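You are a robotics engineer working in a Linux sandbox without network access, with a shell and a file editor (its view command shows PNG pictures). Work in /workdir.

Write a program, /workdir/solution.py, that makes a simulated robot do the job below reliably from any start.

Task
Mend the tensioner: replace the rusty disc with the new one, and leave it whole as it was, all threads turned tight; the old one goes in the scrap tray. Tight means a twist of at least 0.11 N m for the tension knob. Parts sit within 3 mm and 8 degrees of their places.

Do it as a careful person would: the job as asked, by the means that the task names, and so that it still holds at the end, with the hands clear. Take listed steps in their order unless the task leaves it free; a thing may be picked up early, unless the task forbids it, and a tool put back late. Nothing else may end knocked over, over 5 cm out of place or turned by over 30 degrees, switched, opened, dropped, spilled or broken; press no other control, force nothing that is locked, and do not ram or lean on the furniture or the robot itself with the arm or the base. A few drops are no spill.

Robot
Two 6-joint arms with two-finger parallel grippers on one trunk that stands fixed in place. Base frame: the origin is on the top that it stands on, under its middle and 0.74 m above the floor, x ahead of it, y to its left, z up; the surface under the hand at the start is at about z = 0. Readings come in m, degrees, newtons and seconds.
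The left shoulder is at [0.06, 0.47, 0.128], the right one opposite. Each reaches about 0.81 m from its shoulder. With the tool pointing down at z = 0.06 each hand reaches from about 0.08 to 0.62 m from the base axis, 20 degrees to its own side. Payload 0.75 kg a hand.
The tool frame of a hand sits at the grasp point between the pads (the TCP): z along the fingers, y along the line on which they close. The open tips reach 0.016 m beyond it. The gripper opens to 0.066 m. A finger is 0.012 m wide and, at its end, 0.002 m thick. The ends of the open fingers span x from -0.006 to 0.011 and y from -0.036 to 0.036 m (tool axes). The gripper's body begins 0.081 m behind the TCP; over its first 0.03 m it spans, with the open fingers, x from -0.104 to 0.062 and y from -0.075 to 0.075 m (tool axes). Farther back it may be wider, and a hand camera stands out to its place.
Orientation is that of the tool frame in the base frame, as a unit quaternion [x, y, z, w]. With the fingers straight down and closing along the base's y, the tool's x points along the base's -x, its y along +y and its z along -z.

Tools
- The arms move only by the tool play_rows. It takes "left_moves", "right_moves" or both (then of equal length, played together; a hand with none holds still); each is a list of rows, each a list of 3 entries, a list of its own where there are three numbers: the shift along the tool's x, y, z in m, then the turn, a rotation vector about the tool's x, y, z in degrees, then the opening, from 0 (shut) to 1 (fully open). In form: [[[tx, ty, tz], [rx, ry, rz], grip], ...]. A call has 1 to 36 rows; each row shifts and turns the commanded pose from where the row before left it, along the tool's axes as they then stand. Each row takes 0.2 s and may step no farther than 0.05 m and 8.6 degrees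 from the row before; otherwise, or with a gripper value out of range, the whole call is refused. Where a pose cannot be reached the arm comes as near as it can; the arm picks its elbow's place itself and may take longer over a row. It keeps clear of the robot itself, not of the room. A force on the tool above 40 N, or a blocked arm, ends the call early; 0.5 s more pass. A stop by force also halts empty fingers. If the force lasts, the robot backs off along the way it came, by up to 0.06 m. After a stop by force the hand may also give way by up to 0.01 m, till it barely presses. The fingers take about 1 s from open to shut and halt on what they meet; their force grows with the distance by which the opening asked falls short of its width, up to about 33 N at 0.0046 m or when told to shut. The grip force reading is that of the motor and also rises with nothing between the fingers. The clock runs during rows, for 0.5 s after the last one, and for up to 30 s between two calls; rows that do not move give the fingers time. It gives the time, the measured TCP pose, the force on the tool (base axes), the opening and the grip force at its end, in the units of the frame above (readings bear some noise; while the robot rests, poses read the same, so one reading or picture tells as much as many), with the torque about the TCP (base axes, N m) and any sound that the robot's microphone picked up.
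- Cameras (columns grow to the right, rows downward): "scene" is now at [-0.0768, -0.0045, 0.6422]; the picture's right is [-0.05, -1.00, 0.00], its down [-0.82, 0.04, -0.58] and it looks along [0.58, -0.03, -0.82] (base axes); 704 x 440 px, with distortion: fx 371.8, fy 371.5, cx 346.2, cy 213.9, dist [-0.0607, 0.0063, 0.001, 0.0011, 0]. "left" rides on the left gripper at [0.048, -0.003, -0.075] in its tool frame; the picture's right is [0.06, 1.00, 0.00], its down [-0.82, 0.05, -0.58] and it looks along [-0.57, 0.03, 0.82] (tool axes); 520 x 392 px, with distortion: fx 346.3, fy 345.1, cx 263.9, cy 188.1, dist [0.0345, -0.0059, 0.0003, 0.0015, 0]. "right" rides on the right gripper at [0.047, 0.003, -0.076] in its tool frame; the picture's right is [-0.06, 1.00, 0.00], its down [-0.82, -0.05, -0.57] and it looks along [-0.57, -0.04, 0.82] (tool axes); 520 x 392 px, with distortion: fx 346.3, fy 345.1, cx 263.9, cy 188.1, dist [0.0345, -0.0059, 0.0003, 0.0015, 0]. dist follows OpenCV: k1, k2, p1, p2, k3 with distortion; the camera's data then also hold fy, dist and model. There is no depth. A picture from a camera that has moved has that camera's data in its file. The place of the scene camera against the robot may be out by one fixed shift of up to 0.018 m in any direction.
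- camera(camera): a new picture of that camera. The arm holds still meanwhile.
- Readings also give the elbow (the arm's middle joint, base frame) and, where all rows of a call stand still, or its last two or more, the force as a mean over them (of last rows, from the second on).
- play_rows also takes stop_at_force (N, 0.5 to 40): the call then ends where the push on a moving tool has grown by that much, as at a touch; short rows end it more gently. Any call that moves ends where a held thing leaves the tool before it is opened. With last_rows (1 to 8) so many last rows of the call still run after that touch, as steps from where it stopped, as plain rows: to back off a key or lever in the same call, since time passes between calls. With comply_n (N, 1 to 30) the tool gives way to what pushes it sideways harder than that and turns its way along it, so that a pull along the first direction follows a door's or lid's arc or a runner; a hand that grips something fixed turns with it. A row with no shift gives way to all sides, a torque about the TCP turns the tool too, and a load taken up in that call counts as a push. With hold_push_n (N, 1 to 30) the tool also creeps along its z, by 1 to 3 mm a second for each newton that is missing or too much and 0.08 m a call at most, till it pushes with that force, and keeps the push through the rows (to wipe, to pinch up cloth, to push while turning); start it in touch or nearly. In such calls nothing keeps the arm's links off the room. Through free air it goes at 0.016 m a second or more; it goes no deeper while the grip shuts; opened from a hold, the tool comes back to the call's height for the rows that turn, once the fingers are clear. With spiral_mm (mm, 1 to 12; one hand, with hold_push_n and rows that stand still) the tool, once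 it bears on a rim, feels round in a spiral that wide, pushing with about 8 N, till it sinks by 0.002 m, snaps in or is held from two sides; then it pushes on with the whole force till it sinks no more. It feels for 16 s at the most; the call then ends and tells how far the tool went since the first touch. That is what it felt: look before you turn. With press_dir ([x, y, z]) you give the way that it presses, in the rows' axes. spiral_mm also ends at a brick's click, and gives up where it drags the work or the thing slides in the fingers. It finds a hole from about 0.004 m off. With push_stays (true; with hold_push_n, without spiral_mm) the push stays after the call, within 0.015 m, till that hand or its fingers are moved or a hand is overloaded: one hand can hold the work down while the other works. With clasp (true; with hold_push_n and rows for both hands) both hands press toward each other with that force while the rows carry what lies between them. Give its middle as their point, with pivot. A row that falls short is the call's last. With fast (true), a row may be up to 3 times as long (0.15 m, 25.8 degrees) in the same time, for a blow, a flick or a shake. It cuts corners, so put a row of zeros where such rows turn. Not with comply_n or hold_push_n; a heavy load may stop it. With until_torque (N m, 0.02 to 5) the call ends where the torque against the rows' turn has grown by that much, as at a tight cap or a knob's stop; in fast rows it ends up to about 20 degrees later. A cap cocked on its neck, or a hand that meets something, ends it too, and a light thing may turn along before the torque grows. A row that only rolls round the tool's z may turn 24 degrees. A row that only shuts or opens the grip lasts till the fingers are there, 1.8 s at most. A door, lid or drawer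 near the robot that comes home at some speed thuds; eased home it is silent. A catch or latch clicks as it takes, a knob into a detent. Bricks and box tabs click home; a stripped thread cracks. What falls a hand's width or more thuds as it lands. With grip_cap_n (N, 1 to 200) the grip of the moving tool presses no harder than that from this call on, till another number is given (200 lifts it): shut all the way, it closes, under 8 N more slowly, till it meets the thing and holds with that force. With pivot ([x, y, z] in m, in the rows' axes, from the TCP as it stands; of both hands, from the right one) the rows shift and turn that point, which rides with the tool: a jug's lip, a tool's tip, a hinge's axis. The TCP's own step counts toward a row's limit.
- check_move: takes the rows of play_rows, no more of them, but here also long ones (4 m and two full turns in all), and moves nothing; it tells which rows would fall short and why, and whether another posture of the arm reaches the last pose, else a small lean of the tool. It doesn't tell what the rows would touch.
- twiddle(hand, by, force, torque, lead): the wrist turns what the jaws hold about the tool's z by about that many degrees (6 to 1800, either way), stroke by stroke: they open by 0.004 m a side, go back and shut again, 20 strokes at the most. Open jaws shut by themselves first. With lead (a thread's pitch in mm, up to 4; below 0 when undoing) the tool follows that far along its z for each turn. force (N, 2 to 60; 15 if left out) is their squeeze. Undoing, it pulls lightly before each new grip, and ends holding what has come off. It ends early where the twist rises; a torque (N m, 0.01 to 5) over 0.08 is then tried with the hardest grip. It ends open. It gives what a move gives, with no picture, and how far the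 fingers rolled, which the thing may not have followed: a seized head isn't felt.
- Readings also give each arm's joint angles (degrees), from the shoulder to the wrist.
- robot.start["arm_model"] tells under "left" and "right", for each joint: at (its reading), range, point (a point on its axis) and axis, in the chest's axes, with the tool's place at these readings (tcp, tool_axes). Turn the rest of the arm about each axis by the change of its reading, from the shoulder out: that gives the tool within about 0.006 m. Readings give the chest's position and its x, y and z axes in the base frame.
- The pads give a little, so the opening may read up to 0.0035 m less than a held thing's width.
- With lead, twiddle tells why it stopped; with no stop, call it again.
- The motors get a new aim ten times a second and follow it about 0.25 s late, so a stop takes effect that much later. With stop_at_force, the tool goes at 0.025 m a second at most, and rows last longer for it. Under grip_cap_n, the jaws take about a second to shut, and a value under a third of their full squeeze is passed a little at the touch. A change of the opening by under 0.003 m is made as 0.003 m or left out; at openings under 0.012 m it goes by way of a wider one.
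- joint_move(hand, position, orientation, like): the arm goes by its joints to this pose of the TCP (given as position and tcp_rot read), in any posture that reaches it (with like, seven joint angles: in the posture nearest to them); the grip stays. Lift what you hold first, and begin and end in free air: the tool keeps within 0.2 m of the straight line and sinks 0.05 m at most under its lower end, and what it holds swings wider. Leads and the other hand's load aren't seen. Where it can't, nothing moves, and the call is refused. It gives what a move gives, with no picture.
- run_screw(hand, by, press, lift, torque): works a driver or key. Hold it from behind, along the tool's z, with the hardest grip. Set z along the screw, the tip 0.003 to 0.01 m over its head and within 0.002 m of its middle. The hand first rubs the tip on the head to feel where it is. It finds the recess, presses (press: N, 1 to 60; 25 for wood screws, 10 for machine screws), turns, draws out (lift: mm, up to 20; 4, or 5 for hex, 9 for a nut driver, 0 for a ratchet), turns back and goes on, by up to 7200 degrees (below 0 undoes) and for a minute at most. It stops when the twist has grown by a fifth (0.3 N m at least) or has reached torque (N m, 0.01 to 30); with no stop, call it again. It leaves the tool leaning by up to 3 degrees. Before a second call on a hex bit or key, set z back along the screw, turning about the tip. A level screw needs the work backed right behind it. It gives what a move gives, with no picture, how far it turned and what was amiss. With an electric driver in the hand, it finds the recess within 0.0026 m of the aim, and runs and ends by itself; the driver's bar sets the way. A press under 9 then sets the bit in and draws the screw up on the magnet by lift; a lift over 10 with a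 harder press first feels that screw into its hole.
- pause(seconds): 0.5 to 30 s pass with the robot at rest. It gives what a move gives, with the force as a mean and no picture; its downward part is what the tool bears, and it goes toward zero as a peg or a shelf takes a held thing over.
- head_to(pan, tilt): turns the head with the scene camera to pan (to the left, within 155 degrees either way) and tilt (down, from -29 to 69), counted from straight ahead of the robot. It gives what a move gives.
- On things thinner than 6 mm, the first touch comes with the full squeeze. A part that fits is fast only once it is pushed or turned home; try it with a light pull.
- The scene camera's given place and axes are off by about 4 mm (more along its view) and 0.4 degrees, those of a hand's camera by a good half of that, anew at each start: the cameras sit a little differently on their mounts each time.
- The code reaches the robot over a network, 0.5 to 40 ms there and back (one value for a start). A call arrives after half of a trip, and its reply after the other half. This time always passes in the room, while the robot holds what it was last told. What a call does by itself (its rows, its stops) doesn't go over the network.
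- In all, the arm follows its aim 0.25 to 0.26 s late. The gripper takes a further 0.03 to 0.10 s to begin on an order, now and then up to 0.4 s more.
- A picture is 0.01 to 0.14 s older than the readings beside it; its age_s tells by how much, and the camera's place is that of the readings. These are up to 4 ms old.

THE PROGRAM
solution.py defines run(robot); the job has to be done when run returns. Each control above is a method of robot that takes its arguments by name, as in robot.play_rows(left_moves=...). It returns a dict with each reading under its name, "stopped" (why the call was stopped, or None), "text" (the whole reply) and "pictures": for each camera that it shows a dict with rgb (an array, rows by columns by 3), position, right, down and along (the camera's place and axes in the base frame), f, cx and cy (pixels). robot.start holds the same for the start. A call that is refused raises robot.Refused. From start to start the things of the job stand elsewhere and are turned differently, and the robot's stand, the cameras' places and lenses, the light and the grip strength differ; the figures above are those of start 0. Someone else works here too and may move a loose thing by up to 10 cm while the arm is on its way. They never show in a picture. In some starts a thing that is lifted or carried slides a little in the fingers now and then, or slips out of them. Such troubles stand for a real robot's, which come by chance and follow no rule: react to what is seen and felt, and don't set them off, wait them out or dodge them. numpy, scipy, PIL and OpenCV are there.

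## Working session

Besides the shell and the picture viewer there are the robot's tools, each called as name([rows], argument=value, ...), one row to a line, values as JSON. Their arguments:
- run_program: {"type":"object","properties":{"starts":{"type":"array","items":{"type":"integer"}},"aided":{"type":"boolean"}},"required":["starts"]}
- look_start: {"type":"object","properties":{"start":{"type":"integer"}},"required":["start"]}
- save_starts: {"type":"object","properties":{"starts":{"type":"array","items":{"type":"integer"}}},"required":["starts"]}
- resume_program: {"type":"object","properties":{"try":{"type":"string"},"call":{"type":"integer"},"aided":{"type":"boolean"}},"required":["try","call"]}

Start 0 reads:
time: 0.0
left_position: [0.2827, 0.0674, 0.3072]
left_tcp_rot: [0.0, 1.0, 0.005, -0.003]
left_contact_force: [0.0, 0.3, -0.1]
left_ft_torque: [0.0, 0.02, 0.0]
left_grip_width: 0.0659
left_finger_force: 0.1
left_joint angles: [61.0, 30.4, 0.0, 29.6, 0.0, 120.8, 61.0]
left_elbow: [0.1581, 0.2919, 0.3569]
right_position: [0.3016, -0.1865, 0.3082]
right_tcp_rot: [-0.001, 1.0, -0.004, -0.003]
right_contact_force: [-0.4, -0.4, -0.1]
right_ft_torque: [0.03, -0.03, -0.03]
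right_grip_width: 0.0659
right_finger_force: 0.1
right_joint angles: [49.6, 5.4, 0.0, 67.7, 0.0, 107.5, 49.5]
right_elbow: [0.117, -0.4031, 0.421]
chest position: [-0.0, 0.0, 0.1281]
chest axes: [[1.0, 0.0, 0.0], [0.0, 1.0, 0.0], [0.0, 0.0, 1.0]]
head pan, tilt: [-3.1, 54.8]
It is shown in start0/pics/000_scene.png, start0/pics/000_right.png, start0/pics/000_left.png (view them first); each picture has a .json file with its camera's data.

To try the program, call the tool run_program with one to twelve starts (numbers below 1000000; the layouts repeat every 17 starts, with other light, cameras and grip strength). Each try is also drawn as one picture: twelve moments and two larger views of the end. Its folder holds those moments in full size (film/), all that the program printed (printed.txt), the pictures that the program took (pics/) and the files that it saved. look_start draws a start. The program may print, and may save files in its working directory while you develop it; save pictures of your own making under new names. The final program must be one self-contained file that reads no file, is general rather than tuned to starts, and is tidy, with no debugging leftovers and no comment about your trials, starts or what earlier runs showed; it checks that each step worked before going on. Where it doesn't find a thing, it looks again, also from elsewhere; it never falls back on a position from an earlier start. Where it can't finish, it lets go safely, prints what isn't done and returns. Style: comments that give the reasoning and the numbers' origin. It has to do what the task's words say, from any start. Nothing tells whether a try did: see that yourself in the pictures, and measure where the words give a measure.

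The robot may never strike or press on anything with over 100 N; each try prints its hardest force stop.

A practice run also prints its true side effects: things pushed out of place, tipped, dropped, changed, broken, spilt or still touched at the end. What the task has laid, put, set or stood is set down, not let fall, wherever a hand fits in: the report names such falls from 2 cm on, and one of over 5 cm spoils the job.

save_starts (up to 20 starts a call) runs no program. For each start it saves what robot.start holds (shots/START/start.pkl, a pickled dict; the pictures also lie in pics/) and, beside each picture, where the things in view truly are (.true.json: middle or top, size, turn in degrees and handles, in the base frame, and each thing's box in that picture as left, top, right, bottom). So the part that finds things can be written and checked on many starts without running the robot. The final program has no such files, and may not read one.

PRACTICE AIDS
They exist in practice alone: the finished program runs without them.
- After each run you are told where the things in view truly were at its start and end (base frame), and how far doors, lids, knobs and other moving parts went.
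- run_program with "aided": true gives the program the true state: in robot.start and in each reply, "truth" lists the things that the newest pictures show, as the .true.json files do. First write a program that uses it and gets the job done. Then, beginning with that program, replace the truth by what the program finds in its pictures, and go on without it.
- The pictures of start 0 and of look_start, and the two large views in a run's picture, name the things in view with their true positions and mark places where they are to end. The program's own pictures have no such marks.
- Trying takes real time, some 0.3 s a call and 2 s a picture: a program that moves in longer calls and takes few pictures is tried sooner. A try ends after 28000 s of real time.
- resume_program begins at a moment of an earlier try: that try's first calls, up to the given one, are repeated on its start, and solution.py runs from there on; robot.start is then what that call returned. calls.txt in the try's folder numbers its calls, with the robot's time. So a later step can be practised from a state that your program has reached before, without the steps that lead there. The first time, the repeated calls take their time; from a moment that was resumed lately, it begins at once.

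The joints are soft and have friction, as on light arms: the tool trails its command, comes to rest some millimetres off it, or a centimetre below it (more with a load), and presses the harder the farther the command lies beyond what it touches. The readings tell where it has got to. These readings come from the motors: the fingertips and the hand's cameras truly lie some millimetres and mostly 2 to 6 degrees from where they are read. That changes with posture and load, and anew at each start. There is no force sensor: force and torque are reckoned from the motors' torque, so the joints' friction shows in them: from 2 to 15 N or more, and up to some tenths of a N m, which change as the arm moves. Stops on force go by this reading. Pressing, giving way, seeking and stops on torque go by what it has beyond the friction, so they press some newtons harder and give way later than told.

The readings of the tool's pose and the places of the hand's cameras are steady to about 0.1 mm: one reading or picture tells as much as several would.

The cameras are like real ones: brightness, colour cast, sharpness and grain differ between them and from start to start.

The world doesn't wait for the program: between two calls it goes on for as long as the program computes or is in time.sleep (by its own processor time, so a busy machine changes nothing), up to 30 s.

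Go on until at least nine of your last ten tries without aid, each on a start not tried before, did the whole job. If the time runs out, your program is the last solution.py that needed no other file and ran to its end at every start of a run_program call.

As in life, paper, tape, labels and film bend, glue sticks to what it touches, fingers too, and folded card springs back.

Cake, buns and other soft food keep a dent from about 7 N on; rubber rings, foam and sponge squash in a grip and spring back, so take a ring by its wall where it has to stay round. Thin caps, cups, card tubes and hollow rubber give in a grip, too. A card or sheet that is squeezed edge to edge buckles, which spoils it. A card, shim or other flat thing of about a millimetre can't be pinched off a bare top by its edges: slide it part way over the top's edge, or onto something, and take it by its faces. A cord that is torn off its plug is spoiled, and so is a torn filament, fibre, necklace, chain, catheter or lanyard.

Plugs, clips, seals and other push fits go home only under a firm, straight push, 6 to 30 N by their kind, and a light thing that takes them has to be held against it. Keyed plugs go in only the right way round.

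```bash
cd /workdir; ls -laR . | head -50; cat start0/pics/*.json; nproc; free -g; python3 -c "import numpy, scipy, cv2; print(numpy.__version__, scipy.__version__, cv2.__version__)"
```

```text
.:
total 16
drwxr-xr-x  4 agent agent 4096 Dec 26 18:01 .
drwxr-xr-x 22 root  root  4096 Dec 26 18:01 ..
drwxr-xr-x  2 agent agent 4096 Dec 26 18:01 pics
drwxr-xr-x  3 agent agent 4096 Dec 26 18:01 start0

./pics:
total 8
drwxr-xr-x 2 agent agent 4096 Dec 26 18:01 .
drwxr-xr-x 4 agent agent 4096 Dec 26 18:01 ..

./start0:
total 12
drwxr-xr-x 3 agent agent 4096 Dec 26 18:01 .
drwxr-xr-x 4 agent agent 4096 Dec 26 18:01 ..
drwxr-xr-x 2 agent agent 4096 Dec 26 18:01 pics

./start0/pics:
total 1024
drwxr-xr-x 2 agent agent   4096 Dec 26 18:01 .
drwxr-xr-x 3 agent agent   4096 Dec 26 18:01 ..
-rw-r--r-- 1 agent agent    276 Jan  1  1970 000_left.json
-rw-r--r-- 1 agent agent 317314 Jan  1  1970 000_left.png
-rw-r--r-- 1 agent agent    278 Jan  1  1970 000_right.json
-rw-r--r-- 1 agent agent 259570 Jan  1  1970 000_right.png
-rw-r--r-- 1 agent agent    277 Jan  1  1970 000_scene.json
-rw-r--r-- 1 agent agent 444458 Jan  1  1970 000_scene.png
{"position": [0.2363, 0.0638, 0.3834], "right": [-0.0584, 0.9983, 0.0115], "down": [0.8198, 0.0414, 0.5711], "along": [0.5696, 0.0428, -0.8208], "f": 346.3, "cx": 263.9, "cy": 188.1, "fy": 345.1, "dist": [0.0345, -0.0059, 0.0003, 0.0015, 0], "model": "radial", "age_s": 0.044}{"position": [0.2554, -0.184, 0.3853], "right": [0.0598, 0.9981, -0.0099], "down": [0.8211, -0.0436, 0.5692], "along": [0.5676, -0.0422, -0.8222], "f": 346.3, "cx": 263.9, "cy": 188.1, "fy": 345.1, "dist": [0.0345, -0.0059, 0.0003, 0.0015, 0], "model": "radial", "age_s": 0.055}{"position": [-0.0768, -0.0045, 0.6422], "right": [-0.0538, -0.9986, 0.0], "down": [-0.8161, 0.0439, -0.5763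], "along": [0.5754, -0.031, -0.8173], "f": 371.8, "cx": 346.2, "cy": 213.9, "fy": 371.5, "dist": [-0.0607, 0.0063, 0.001, 0.0011, 0], "model": "radial", "age_s": 0.028}2
               total        used        free      shared  buff/cache   available
Mem:               3           0           3           0           0           3
Swap:              0           0           0
2.3.5 1.16.1 4.12.0
```

View /workdir/start0/pics/000_scene.png

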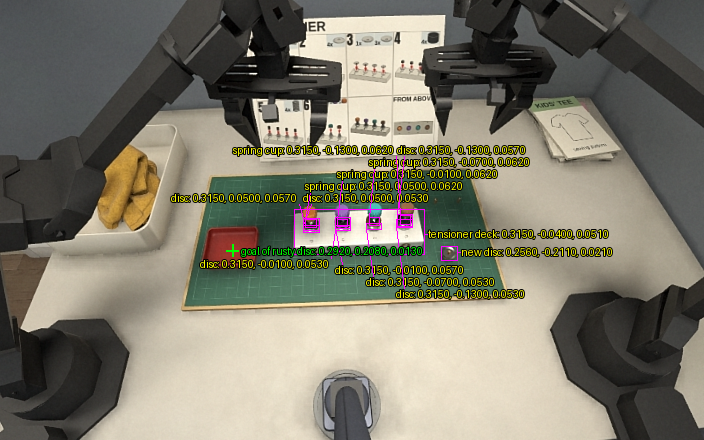

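View /workdir/start0/pics/000_right.png

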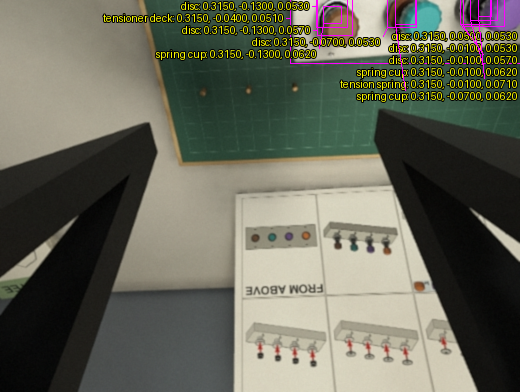

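View /workdir/start0/pics/000_left.png

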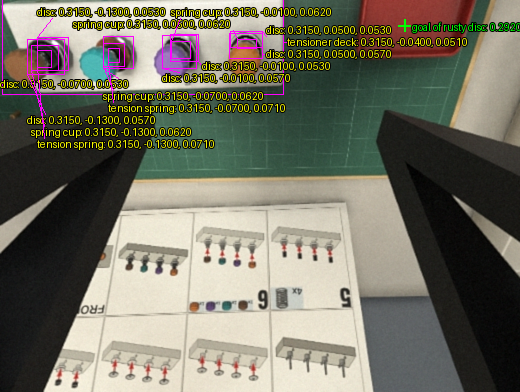

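save_starts(starts=[0,1,2,3,4,5,6,7,8,9,10,11,12,13,14,15,16])

```text
shots/0: start.pkl, pics/000_scene.true.json, pics/000_right.true.json, pics/000_left.true.json
shots/1: start.pkl, pics/000_scene.true.json, pics/000_right.true.json, pics/000_left.true.json
shots/2: start.pkl, pics/000_scene.true.json, pics/000_right.true.json, pics/000_left.true.json
shots/3: start.pkl, pics/000_scene.true.json, pics/000_right.true.json, pics/000_left.true.json
shots/4: start.pkl, pics/000_scene.true.json, pics/000_right.true.json, pics/000_left.true.json
shots/5: start.pkl, pics/000_scene.true.json, pics/000_right.true.json, pics/000_left.true.json
shots/6: start.pkl, pics/000_scene.true.json, pics/000_right.true.json, pics/000_left.true.json
shots/7: start.pkl, pics/000_scene.true.json, pics/000_right.true.json, pics/000_left.true.json
shots/8: start.pkl, pics/000_scene.true.json, pics/000_right.true.json, pics/000_left.true.json
shots/9: start.pkl, pics/000_scene.true.json, pics/000_right.true.json, pics/000_left.true.json
shots/10: start.pkl, pics/000_scene.true.json, pics/000_right.true.json, pics/000_left.true.json
shots/11: start.pkl, pics/000_scene.true.json, pics/000_right.true.json, pics/000_left.true.json
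shots/12: start.pkl, pics/000_scene.true.json, pics/000_right.true.json, pics/000_left.true.json
shots/13: start.pkl, pics/000_scene.true.json, pics/000_right.true.json, pics/000_left.true.json
shots/14: start.pkl, pics/000_scene.true.json, pics/000_right.true.json, pics/000_left.true.json
shots/15: start.pkl, pics/000_scene.true.json, pics/000_right.true.json, pics/000_left.true.json
shots/16: start.pkl, pics/000_scene.true.json, pics/000_right.true.json, pics/000_left.true.json
```

```bash
cd /workdir; ls -R shots/0; cat shots/0/pics/000_scene.true.json; echo; python3 -c "
import pickle
d=pickle.load(open('shots/0/start.pkl','rb'))
for k,v in d.items():
    if k=='pictures':
        for c,p in v.items(): print(c,{a:(b if a!='rgb' else b.shape) for a,b in p.items()})
    else: print(k,':',v)
"
```

```text
shots/0:
pics
start.pkl

shots/0/pics:
000_left.json
000_left.png
000_left.true.json
000_right.json
000_right.png
000_right.true.json
000_scene.json
000_scene.png
000_scene.true.json
{"time_s": 0.0, "things": [{"name": "tensioner deck", "centre": [0.315, -0.04, 0.051], "size": [0.25, 0.08, 0.084], "yaw": -90.0, "tilt": 0, "foot_top_z": [0.009, 0.093], "box": [294, 209, 424, 254]}, {"name": "disc", "centre": [0.315, 0.05, 0.053], "size": [0.031, 0.029, 0.004], "yaw": -90.0, "tilt": 180, "foot_top_z": [0.051, 0.055], "box": [303, 225, 319, 232]}, {"name": "disc", "centre": [0.315, 0.05, 0.057], "size": [0.031, 0.029, 0.004], "yaw": -90.0, "tilt": 0, "foot_top_z": [0.055, 0.059], "box": [303, 218, 319, 230]}, {"name": "spring cup", "centre": [0.315, 0.05, 0.062], "size": [0.02, 0.02, 0.011], "yaw": -90.0, "tilt": 0, "foot_top_z": [0.057, 0.068], "box": [305, 219, 316, 227]}, {"name": "disc", "centre": [0.315, -0.01, 0.053], "size": [0.031, 0.029, 0.004], "yaw": -90.0, "tilt":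 180, "foot_top_z": [0.051, 0.055], "box": [335, 225, 350, 230]}, {"name": "disc", "centre": [0.315, -0.01, 0.057], "size": [0.031, 0.029, 0.004], "yaw": -90.0, "tilt": 0, "foot_top_z": [0.055, 0.059], "box": [335, 217, 350, 228]}, {"name": "spring cup", "centre": [0.315, -0.01, 0.062], "size": [0.02, 0.02, 0.011], "yaw": -90.0, "tilt": 0, "foot_top_z": [0.057, 0.068], "box": [337, 219, 347, 226]}, {"name": "tension spring", "centre": [0.315, -0.01, 0.071], "size": [0.014, 0.014, 0.022], "yaw": -90.0, "tilt": 0, "foot_top_z": [0.06, 0.082]}, {"name": "disc", "centre": [0.315, -0.07, 0.053], "size": [0.031, 0.029, 0.004], "yaw": -90.0, "tilt": 180, "foot_top_z": [0.051, 0.055], "box": [366, 223, 381, 229]}, {"name": "new disc", "centre": [0.256, -0.211, 0.021], "size": [0.031, 0.029, 0.004], "yaw": 89.0, "tilt": 0, "foot_top_z": [0.019, 0.023], "box": [441, 246, 457, 260]}, {"name": "spring cup", "centre": [0.315, -0.07, 0.062], "size": [0.02, 0.02, 0.011], "yaw": -90.0, "tilt": 0, "foot_top_z": [0.057, 0.068], "box": [369, 217, 379, 225]}, {"name": "tension spring", "centre": [0.315, -0.07, 0.071], "size": [0.014, 0.014, 0.022], "yaw": -90.0, "tilt": 0, "foot_top_z": [0.06, 0.082]}, {"name": "disc", "centre": [0.315, -0.13, 0.053], "size": [0.031, 0.029, 0.004], "yaw": -90.0, "tilt": 180, "foot_top_z": [0.051, 0.055], "box": [396, 219, 412, 227]}, {"name": "disc", "centre": [0.315, -0.13, 0.057], "size": [0.031, 0.029, 0.004], "yaw": -90.0, "tilt": 0, "foot_top_z": [0.055, 0.059], "box": [397, 214, 412, 226]}, {"name": "spring cup", "centre": [0.315, -0.13, 0.062], "size": [0.02, 0.02, 0.011], "yaw": -90.0, "tilt": 0, "foot_top_z": [0.057, 0.068], "box": [400, 215, 410, 224]}, {"name": "tension spring", "centre": [0.315, -0.13, 0.071], "size": [0.014, 0.014, 0.022], "yaw":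 -90.0, "tilt": 0, "foot_top_z": [0.06, 0.082]}]}
stopped : None
text : time: 0.0
left_position: [0.2827, 0.0674, 0.3072]
left_tcp_rot: [0.0, 1.0, 0.005, -0.003]
left_contact_force: [0.0, 0.3, -0.1]
left_ft_torque: [0.0, 0.02, 0.0]
left_grip_width: 0.0659
left_finger_force: 0.1
left_joint angles: [61.0, 30.4, 0.0, 29.6, 0.0, 120.8, 61.0]
left_elbow: [0.1581, 0.2919, 0.3569]
right_position: [0.3016, -0.1865, 0.3082]
right_tcp_rot: [-0.001, 1.0, -0.004, -0.003]
right_contact_force: [-0.4, -0.4, -0.1]
right_ft_torque: [0.03, -0.03, -0.03]
right_grip_width: 0.0659
right_finger_force: 0.1
right_joint angles: [49.6, 5.4, 0.0, 67.7, 0.0, 107.5, 49.5]
right_elbow: [0.117, -0.4031, 0.421]
chest position: [-0.0, 0.0, 0.1281]
chest axes: [[1.0, 0.0, 0.0], [0.0, 1.0, 0.0], [0.0, 0.0, 1.0]]
head pan, tilt: [-3.1, 54.8]
time : 0.0
left_position : [0.2827, 0.0674, 0.3072]
left_tcp_rot : [0.0, 1.0, 0.005, -0.003]
left_contact_force : [0.0, 0.3, -0.1]
left_ft_torque : [0.0, 0.02, 0.0]
left_grip_width : 0.0659
left_finger_force : 0.1
left_joint angles : [61.0, 30.4, 0.0, 29.6, 0.0, 120.8, 61.0]
left_elbow : [0.1581, 0.2919, 0.3569]
right_position : [0.3016, -0.1865, 0.3082]
right_tcp_rot : [-0.001, 1.0, -0.004, -0.003]
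right_contact_force : [-0.4, -0.4, -0.1]
right_ft_torque : [0.03, -0.03, -0.03]
right_grip_width : 0.0659
right_finger_force : 0.1
right_joint angles : [49.6, 5.4, 0.0, 67.7, 0.0, 107.5, 49.5]
right_elbow : [0.117, -0.4031, 0.421]
chest position : [-0.0, 0.0, 0.1281]
chest axes : [[1.0, 0.0, 0.0], [0.0, 1.0, 0.0], [0.0, 0.0, 1.0]]
head pan, tilt : [-3.1, 54.8]
scene {'position': array([-0.0768, -0.0045,  0.6422]), 'right': array([-0.0538, -0.9986,  0.    ]), 'down': array([-0.8161,  0.0439, -0.5763]), 'along': array([ 0.5754, -0.031 , -0.8173]), 'f': 371.8, 'cx': 346.2, 'cy': 213.9, 'fy': 371.5, 'dist': array([-0.0607,  0.0063,  0.001 ,  0.0011,  0.    ]), 'model': 'radial', 'age_s': 0.028, 'rgb': (440, 704, 3)}
right {'position': array([ 0.2554, -0.184 ,  0.3853]), 'right': array([ 0.0598,  0.9981, -0.0099]), 'down': array([ 0.8211, -0.0436,  0.5692]), 'along': array([ 0.5676, -0.0422, -0.8222]), 'f': 346.3, 'cx': 263.9, 'cy': 188.1, 'fy': 345.1, 'dist': array([ 0.0345, -0.0059,  0.0003,  0.0015,  0.    ]), 'model': 'radial', 'age_s': 0.055, 'rgb': (392, 520, 3)}
left {'position': array([0.2363, 0.0638, 0.3834]), 'right': array([-0.0584,  0.9983,  0.0115]), 'down': array([0.8198, 0.0414, 0.5711]), 'along': array([ 0.5696,  0.0428, -0.8208]), 'f': 346.3, 'cx': 263.9, 'cy': 188.1, 'fy': 345.1, 'dist': array([ 0.0345, -0.0059,  0.0003,  0.0015,  0.    ]), 'model': 'radial', 'age_s': 0.044, 'rgb': (392, 520, 3)}
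arm_model : {'left': {'at': [61.05, 30.36, 0.0, 29.59, -0.02, 120.76, 60.97], 'range': [[-175.0, 175.0], [-104.0, 70.0], [0.0, 0.0], [2.0, 178.0], [-175.0, 175.0], [-105.0, 126.0], [-175.0, 175.0]], 'point': [[0.06, 0.47, -0.048], [0.06, 0.47, 0.0], [0.06, 0.47, 0.0], [0.1583, 0.2924, 0.2288], [0.2421, 0.1409, 0.329], [0.284, 0.0652, 0.3791], [0.2834, 0.0663, 0.2743]], 'axis': [[0.0, 0.0, -1.0], [0.875, 0.4841, 0.0], [0.0, 0.0, 0.0], [0.875, 0.4841, 0.0], [-0.419, 0.7573, -0.5009], [0.8749, 0.4843, 0.0003], [0.0056, -0.0109, 0.9999]], 'slides': [False, False, False, False, False, False, False], 'tcp': [0.2829, 0.0674, 0.1793], 'tool_axes': [[-1.0, 0.0003, 0.0049], [0.0003, 0.9999, 0.0109], [-0.0049, 0.0109, -0.9999]]}, 'right': {'at': [49.58, 5.43, 0.0, 67.74, 0.0, 107.54, 49.48], 'range': [[-175.0, 175.0], [-104.0, 70.0], [0.0, 0.0], [2.0, 178.0], [-175.0, 175.0], [-105.0, 126.0], [-175.0, 175.0]], 'point': [[0.06, -0.47, -0.048], [0.06, -0.47, 0.0], [0.06, -0.47, 0.0], [0.1168, -0.4033, 0.2931], [0.241, -0.2575, 0.351], [0.303, -0.1846, 0.3799], [0.3022, -0.1856, 0.2752]], 'axis': [[0.0, 0.0, 1.0], [-0.7613, 0.6484, 0.0], [0.0, 0.0, 0.0], [-0.7613, 0.6484, 0.0], [0.6206, 0.7287, 0.2895], [-0.7613, 0.6484, 0.0001], [-0.0081, -0.0094, -0.9999]], 'slides': [False, False, False, False, False, False, False], 'tcp': [0.3015, -0.1865, 0.1802], 'tool_axes': [[-1.0, -0.001, 0.0073], [-0.0011, 1.0, -0.0094], [-0.0073, -0.0094, -0.9999]]}}
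```

```bash
cd /workdir; python3 -c "
import pickle, json, cv2, numpy as np
for s in range(17):
    d=pickle.load(open(f'shots/{s}/start.pkl','rb'))
    names={}
    for c in ['scene','left','right']:
        t=json.load(open(f'shots/{s}/pics/000_{c}.true.json'))
        for th in t['things']:
            names.setdefault((th['name'],tuple(th['centre'])),th)
    print(s, d['left_position'], d['right_position'], d['head pan, tilt'], d['pictures']['scene']['position'])
    for k,th in names.items():
        if k[0] not in ('disc','spring cup','tension spring'): print('   ',{a:b for a,b in th.items() if a!='box'})
ims=[]
for s in range(17):
    d=pickle.load(open(f'shots/{s}/start.pkl','rb'))
    ims.append(d['pictures']['scene']['rgb'][:,:,::-1])
for i in range(0,17,6):
    g=ims[i:i+6]
    while len(g)<6: g.append(np.zeros_like(ims[0]))
    cv2.imwrite(f'pics/m{i}.png',np.vstack([np.hstack(g[j:j+2]) for j in (0,2,4)]))
"
```

```text
0 [0.2827, 0.0674, 0.3072] [0.3016, -0.1865, 0.3082] [-3.1, 54.8] [-0.0768 -0.0045  0.6422]
    {'name': 'tensioner deck', 'centre': [0.315, -0.04, 0.051], 'size': [0.25, 0.08, 0.084], 'yaw': -90.0, 'tilt': 0, 'foot_top_z': [0.009, 0.093]}
    {'name': 'new disc', 'centre': [0.256, -0.211, 0.021], 'size': [0.031, 0.029, 0.004], 'yaw': 89.0, 'tilt': 0, 'foot_top_z': [0.019, 0.023]}
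1 [0.3971, 0.4694, 0.3043] [0.2781, -0.2203, 0.3093] [1.2, 53.7] [-0.0752  0.0018  0.6437]
    {'name': 'tensioner deck', 'centre': [0.265, -0.09, 0.051], 'size': [0.25, 0.08, 0.084], 'yaw': -90.0, 'tilt': 0, 'foot_top_z': [0.009, 0.093]}
    {'name': 'new disc', 'centre': [0.227, -0.265, 0.021], 'size': [0.031, 0.029, 0.004], 'yaw': 93.0, 'tilt': 0, 'foot_top_z': [0.019, 0.023]}
    {'name': 'tension knob', 'centre': [0.265, 0.0, 0.09], 'size': [0.027, 0.026, 0.017], 'yaw': -90.0, 'tilt': 0, 'foot_top_z': [0.082, 0.099]}
    {'name': 'tension knob', 'centre': [0.265, -0.06, 0.09], 'size': [0.027, 0.026, 0.017], 'yaw': -90.0, 'tilt': 0, 'foot_top_z': [0.082, 0.099]}
2 [0.397, 0.4701, 0.3051] [0.2874, -0.2074, 0.3082] [-6.8, 66.5] [-0.094  -0.0079  0.6268]
    {'name': 'tensioner deck', 'centre': [0.265, -0.09, 0.051], 'size': [0.25, 0.08, 0.084], 'yaw': -90.0, 'tilt': 0, 'foot_top_z': [0.009, 0.093]}
    {'name': 'new disc', 'centre': [0.217, -0.256, 0.021], 'size': [0.031, 0.029, 0.004], 'yaw': 89.0, 'tilt': 0, 'foot_top_z': [0.019, 0.023]}
    {'name': 'tension knob', 'centre': [0.265, 0.0, 0.09], 'size': [0.027, 0.026, 0.017], 'yaw': -90.0, 'tilt': 0, 'foot_top_z': [0.082, 0.099]}
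3 [0.2799, 0.0786, 0.3074] [0.3013, -0.187, 0.3086] [-4.5, 55.7] [-0.078  -0.0065  0.6408]
    {'name': 'tensioner deck', 'centre': [0.315, -0.04, 0.051], 'size': [0.25, 0.08, 0.084], 'yaw': -90.0, 'tilt': 0, 'foot_top_z': [0.009, 0.093]}
    {'name': 'new disc', 'centre': [0.257, -0.28, 0.021], 'size': [0.031, 0.029, 0.004], 'yaw': 90.0, 'tilt': 0, 'foot_top_z': [0.019, 0.023]}
4 [0.28, 0.078, 0.3066] [0.3115, -0.1696, 0.3078] [-21.2, 57.3] [-0.0853 -0.029   0.6386]
    {'name': 'tensioner deck', 'centre': [0.215, -0.04, 0.051], 'size': [0.25, 0.08, 0.084], 'yaw': -90.0, 'tilt': 0, 'foot_top_z': [0.009, 0.093]}
    {'name': 'new disc', 'centre': [0.176, -0.23, 0.021], 'size': [0.031, 0.029, 0.004], 'yaw': 90.0, 'tilt': 0, 'foot_top_z': [0.019, 0.023]}
    {'name': 'tension knob', 'centre': [0.215, 0.05, 0.09], 'size': [0.027, 0.026, 0.017], 'yaw': -90.0, 'tilt': 0, 'foot_top_z': [0.082, 0.099]}
    {'name': 'tension knob', 'centre': [0.215, -0.01, 0.09], 'size': [0.027, 0.026, 0.017], 'yaw': -90.0, 'tilt': 0, 'foot_top_z': [0.082, 0.099]}
    {'name': 'tension knob', 'centre': [0.215, -0.07, 0.09], 'size': [0.027, 0.026, 0.017], 'yaw': -90.0, 'tilt': 0, 'foot_top_z': [0.082, 0.099]}
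    {'name': 'tension knob', 'centre': [0.215, -0.13, 0.09], 'size': [0.027, 0.026, 0.017], 'yaw': -90.0, 'tilt': 0, 'foot_top_z': [0.082, 0.099]}
5 [0.284, 0.0607, 0.3077] [0.3102, -0.1716, 0.3079] [-11.1, 62.0] [-0.0881 -0.0141  0.6322]
    {'name': 'tensioner deck', 'centre': [0.216, -0.039, 0.061], 'size': [0.25, 0.08, 0.084], 'yaw': -93.0, 'tilt': 5, 'foot_top_z': [0.008, 0.115]}
    {'name': 'new disc', 'centre': [0.156, -0.253, 0.021], 'size': [0.031, 0.029, 0.004], 'yaw': 88.0, 'tilt': 0, 'foot_top_z': [0.019, 0.023]}
    {'name': 'tension knob', 'centre': [0.222, 0.048, 0.108], 'size': [0.027, 0.026, 0.017], 'yaw': -93.0, 'tilt': 5, 'foot_top_z': [0.097, 0.118]}
    {'name': 'tension knob', 'centre': [0.219, -0.012, 0.103], 'size': [0.027, 0.026, 0.017], 'yaw': -93.0, 'tilt': 5, 'foot_top_z': [0.093, 0.113]}
    {'name': 'tension knob', 'centre': [0.217, -0.072, 0.098], 'size': [0.027, 0.026, 0.017], 'yaw': -93.0, 'tilt': 5, 'foot_top_z': [0.088, 0.108]}
6 [0.2726, 0.0984, 0.308] [0.3102, -0.1711, 0.3087] [16.0, 63.5] [-0.0917  0.0196  0.6303]
    {'name': 'tensioner deck', 'centre': [0.265, -0.04, 0.051], 'size': [0.25, 0.08, 0.084], 'yaw': -90.0, 'tilt': 0, 'foot_top_z': [0.009, 0.093]}
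    {'name': 'new disc', 'centre': [0.213, -0.182, 0.021], 'size': [0.031, 0.029, 0.004], 'yaw': 89.0, 'tilt': 0, 'foot_top_z': [0.019, 0.023]}
    {'name': 'tension knob', 'centre': [0.265, 0.05, 0.09], 'size': [0.027, 0.026, 0.017], 'yaw': -90.0, 'tilt': 0, 'foot_top_z': [0.082, 0.099]}
    {'name': 'tension knob', 'centre': [0.265, -0.01, 0.09], 'size': [0.027, 0.026, 0.017], 'yaw': -90.0, 'tilt': 0, 'foot_top_z': [0.082, 0.099]}
7 [0.2824, 0.0656, 0.3079] [0.3131, -0.2779, 0.3087] [5.0, 54.3] [-0.0764  0.0073  0.6428]
    {'name': 'tensioner deck', 'centre': [0.274, -0.092, 0.055], 'size': [0.25, 0.08, 0.084], 'yaw': -86.0, 'tilt': 8, 'foot_top_z': [0.008, 0.103]}
    {'name': 'new disc', 'centre': [0.235, -0.222, 0.023], 'size': [0.031, 0.029, 0.004], 'yaw': 87.0, 'tilt': 21, 'foot_top_z': [0.014, 0.033]}
    {'name': 'tension knob', 'centre': [0.274, -0.002, 0.095], 'size': [0.027, 0.026, 0.017], 'yaw': -86.0, 'tilt': 8, 'foot_top_z': [0.084, 0.105]}
8 [0.2874, 0.0537, 0.3065] [0.2658, -0.1169, 0.3077] [-11.0, 53.1] [-0.076  -0.0164  0.6447]
    {'name': 'tensioner deck', 'centre': [0.315, -0.041, 0.059], 'size': [0.25, 0.08, 0.084], 'yaw': -90.0, 'tilt': 4, 'foot_top_z': [0.008, 0.11]}
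    {'name': 'new disc', 'centre': [0.277, -0.289, 0.021], 'size': [0.031, 0.029, 0.004], 'yaw': 90.0, 'tilt': 0, 'foot_top_z': [0.019, 0.023]}
9 [0.397, 0.4698, 0.3044] [0.2928, -0.1995, 0.3087] [-15.1, 63.7] [-0.0917 -0.0184  0.6302]
    {'name': 'tensioner deck', 'centre': [0.265, -0.09, 0.051], 'size': [0.25, 0.08, 0.084], 'yaw': -90.0, 'tilt': 0, 'foot_top_z': [0.009, 0.093]}
    {'name': 'new disc', 'centre': [0.184, -0.271, 0.021], 'size': [0.031, 0.029, 0.004], 'yaw': 85.0, 'tilt': 0, 'foot_top_z': [0.019, 0.023]}
    {'name': 'tension knob', 'centre': [0.265, 0.0, 0.09], 'size': [0.027, 0.026, 0.017], 'yaw': -90.0, 'tilt': 0, 'foot_top_z': [0.082, 0.099]}
    {'name': 'tension knob', 'centre': [0.265, -0.06, 0.09], 'size': [0.027, 0.026, 0.017], 'yaw': -90.0, 'tilt': 0, 'foot_top_z': [0.082, 0.099]}
    {'name': 'tension knob', 'centre': [0.265, -0.12, 0.09], 'size': [0.027, 0.026, 0.017], 'yaw': -90.0, 'tilt': 0, 'foot_top_z': [0.082, 0.099]}
10 [0.2836, 0.0618, 0.3077] [0.3085, -0.1741, 0.308] [-3.6, 61.7] [-0.0864 -0.0046  0.6327]
    {'name': 'tensioner deck', 'centre': [0.215, -0.04, 0.051], 'size': [0.25, 0.08, 0.084], 'yaw': -90.0, 'tilt': 0, 'foot_top_z': [0.009, 0.093]}
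    {'name': 'new disc', 'centre': [0.165, -0.244, 0.021], 'size': [0.031, 0.029, 0.004], 'yaw': 89.0, 'tilt': 0, 'foot_top_z': [0.019, 0.023]}
    {'name': 'tension knob', 'centre': [0.215, 0.05, 0.09], 'size': [0.027, 0.026, 0.017], 'yaw': -90.0, 'tilt': 0, 'foot_top_z': [0.082, 0.099]}
    {'name': 'tension knob', 'centre': [0.215, -0.01, 0.09], 'size': [0.027, 0.026, 0.017], 'yaw': -90.0, 'tilt': 0, 'foot_top_z': [0.082, 0.099]}
    {'name': 'tension knob', 'centre': [0.215, -0.07, 0.09], 'size': [0.027, 0.026, 0.017], 'yaw': -90.0, 'tilt': 0, 'foot_top_z': [0.082, 0.099]}
11 [0.3968, 0.4697, 0.3029] [0.3085, -0.1748, 0.3078] [-8.8, 54.4] [-0.0771 -0.0129  0.6428]
    {'name': 'tensioner deck', 'centre': [0.215, -0.04, 0.051], 'size': [0.25, 0.08, 0.084], 'yaw': -90.0, 'tilt': 0, 'foot_top_z': [0.009, 0.093]}
    {'name': 'new disc', 'centre': [0.161, -0.261, 0.021], 'size': [0.031, 0.029, 0.004], 'yaw': 90.0, 'tilt': 0, 'foot_top_z': [0.019, 0.023]}
    {'name': 'tension knob', 'centre': [0.215, 0.05, 0.09], 'size': [0.027, 0.026, 0.017], 'yaw': -90.0, 'tilt': 0, 'foot_top_z': [0.082, 0.099]}
    {'name': 'tension knob', 'centre': [0.215, -0.01, 0.09], 'size': [0.027, 0.026, 0.017], 'yaw': -90.0, 'tilt': 0, 'foot_top_z': [0.082, 0.099]}
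    {'name': 'tension knob', 'centre': [0.215, -0.07, 0.09], 'size': [0.027, 0.026, 0.017], 'yaw': -90.0, 'tilt': 0, 'foot_top_z': [0.082, 0.099]}
12 [0.2821, 0.0714, 0.3075] [0.3024, -0.1855, 0.3085] [-12.1, 58.8] [-0.0837 -0.0163  0.6365]
    {'name': 'tensioner deck', 'centre': [0.315, -0.04, 0.051], 'size': [0.25, 0.08, 0.084], 'yaw': -90.0, 'tilt': 0, 'foot_top_z': [0.009, 0.093]}
    {'name': 'new disc', 'centre': [0.221, -0.257, 0.021], 'size': [0.031, 0.029, 0.004], 'yaw': 84.0, 'tilt': 0, 'foot_top_z': [0.019, 0.023]}
13 [0.397, 0.4705, 0.3042] [0.2957, -0.1955, 0.3087] [-20.1, 56.9] [-0.0844 -0.0277  0.639 ]
    {'name': 'tensioner deck', 'centre': [0.315, -0.09, 0.06], 'size': [0.25, 0.08, 0.084], 'yaw': -90.0, 'tilt': 5, 'foot_top_z': [0.008, 0.111]}
    {'name': 'new disc', 'centre': [0.269, -0.343, 0.021], 'size': [0.031, 0.029, 0.004], 'yaw': 89.0, 'tilt': 0, 'foot_top_z': [0.019, 0.023]}
    {'name': 'tension knob', 'centre': [0.315, -0.003, 0.106], 'size': [0.027, 0.026, 0.017], 'yaw': -90.0, 'tilt': 5, 'foot_top_z': [0.096, 0.116]}
    {'name': 'tension knob', 'centre': [0.315, -0.063, 0.101], 'size': [0.027, 0.026, 0.017], 'yaw': -90.0, 'tilt': 5, 'foot_top_z': [0.092, 0.111]}Traceback (most recent call last):
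  File "<string>", line 9, in <module>
    names.setdefault((th['name'],tuple(th['centre'])),th)
                                       ~~^^^^^^^^^^
KeyError: 'centre'
```

View /workdir/pics/m0.png

```text
The path /workdir/pics/m0.png does not exist. Please provide a valid path.
```

```bash
cd /workdir; cat > lst.py <<'E'
import pickle, json, cv2, numpy as np, sys
for s in map(int,sys.argv[1:]):
    d=pickle.load(open(f'shots/{s}/start.pkl','rb'))
    names={}
    for c in ['scene','left','right']:
        t=json.load(open(f'shots/{s}/pics/000_{c}.true.json'))
        for th in t['things']:
            names.setdefault((th['name'],tuple(th.get('centre',th.get('top',[])))),th)
    print(s, d['left_position'], d['right_position'], d['head pan, tilt'], d['pictures']['scene']['position'])
    for k,th in names.items():
        if k[0] not in ('disc','spring cup','tension spring','tension knob'): print('   ',{a:b for a,b in th.items() if a!='box'})
E
python3 lst.py 14 15 16
python3 -c "
import pickle, json, cv2, numpy as np
ims=[]
for s in range(17):
    d=pickle.load(open(f'shots/{s}/start.pkl','rb'))
    ims.append(d['pictures']['scene']['rgb'][:,:,::-1])
for i in range(0,17,6):
    g=ims[i:i+6]
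    while len(g)<6: g.append(np.zeros_like(ims[0]))
    cv2.imwrite(f'pics/m{i}.png',np.vstack([np.hstack(g[j:j+2]) for j in (0,2,4)]))
"
```

```text
14 [0.277, 0.087, 0.3076] [0.2928, -0.1991, 0.3087] [-17.6, 63.5] [-0.0922 -0.0216  0.6303]
    {'name': 'tensioner deck', 'centre': [0.215, -0.04, 0.051], 'size': [0.25, 0.08, 0.084], 'yaw': -90.0, 'tilt': 0, 'foot_top_z': [0.009, 0.093]}
    {'name': 'new disc', 'centre': [0.185, -0.24, 0.021], 'size': [0.031, 0.029, 0.004], 'yaw': 90.0, 'tilt': 0, 'foot_top_z': [0.019, 0.023]}
    {'name': 'rusty disc', 'centre': [0.215, -0.07, 0.057], 'size': [0.031, 0.029, 0.004], 'yaw': -90.0, 'tilt': 0, 'foot_top_z': [0.055, 0.059]}
    {'name': 'scrap tray', 'top': [0.195, 0.141, 0.013], 'size': [0.092, 0.076], 'yaw': 167.0}
    {'name': 'scrap tray', 'centre': [0.195, 0.141, 0.019], 'size': [0.1, 0.085, 0.02], 'yaw': 167.0, 'tilt': 0, 'foot_top_z': [0.009, 0.029]}
15 [0.3971, 0.4706, 0.3056] [0.2903, -0.2033, 0.3092] [15.2, 59.5] [-0.0857  0.0201  0.6356]
    {'name': 'tensioner deck', 'centre': [0.265, -0.09, 0.051], 'size': [0.25, 0.08, 0.084], 'yaw': -90.0, 'tilt': 0, 'foot_top_z': [0.009, 0.093]}
    {'name': 'new disc', 'centre': [0.227, -0.234, 0.021], 'size': [0.031, 0.029, 0.004], 'yaw': 91.0, 'tilt': 0, 'foot_top_z': [0.019, 0.023]}
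16 [0.2842, 0.0613, 0.3077] [0.2936, -0.1981, 0.3088] [9.4, 44.5] [-0.0658  0.0156  0.6583]
    {'name': 'tensioner deck', 'centre': [0.315, -0.09, 0.051], 'size': [0.25, 0.08, 0.084], 'yaw': -90.0, 'tilt': 0, 'foot_top_z': [0.009, 0.093]}
    {'name': 'new disc', 'centre': [0.281, -0.281, 0.021], 'size': [0.031, 0.029, 0.004], 'yaw': 94.0, 'tilt': 0, 'foot_top_z': [0.019, 0.023]}
```

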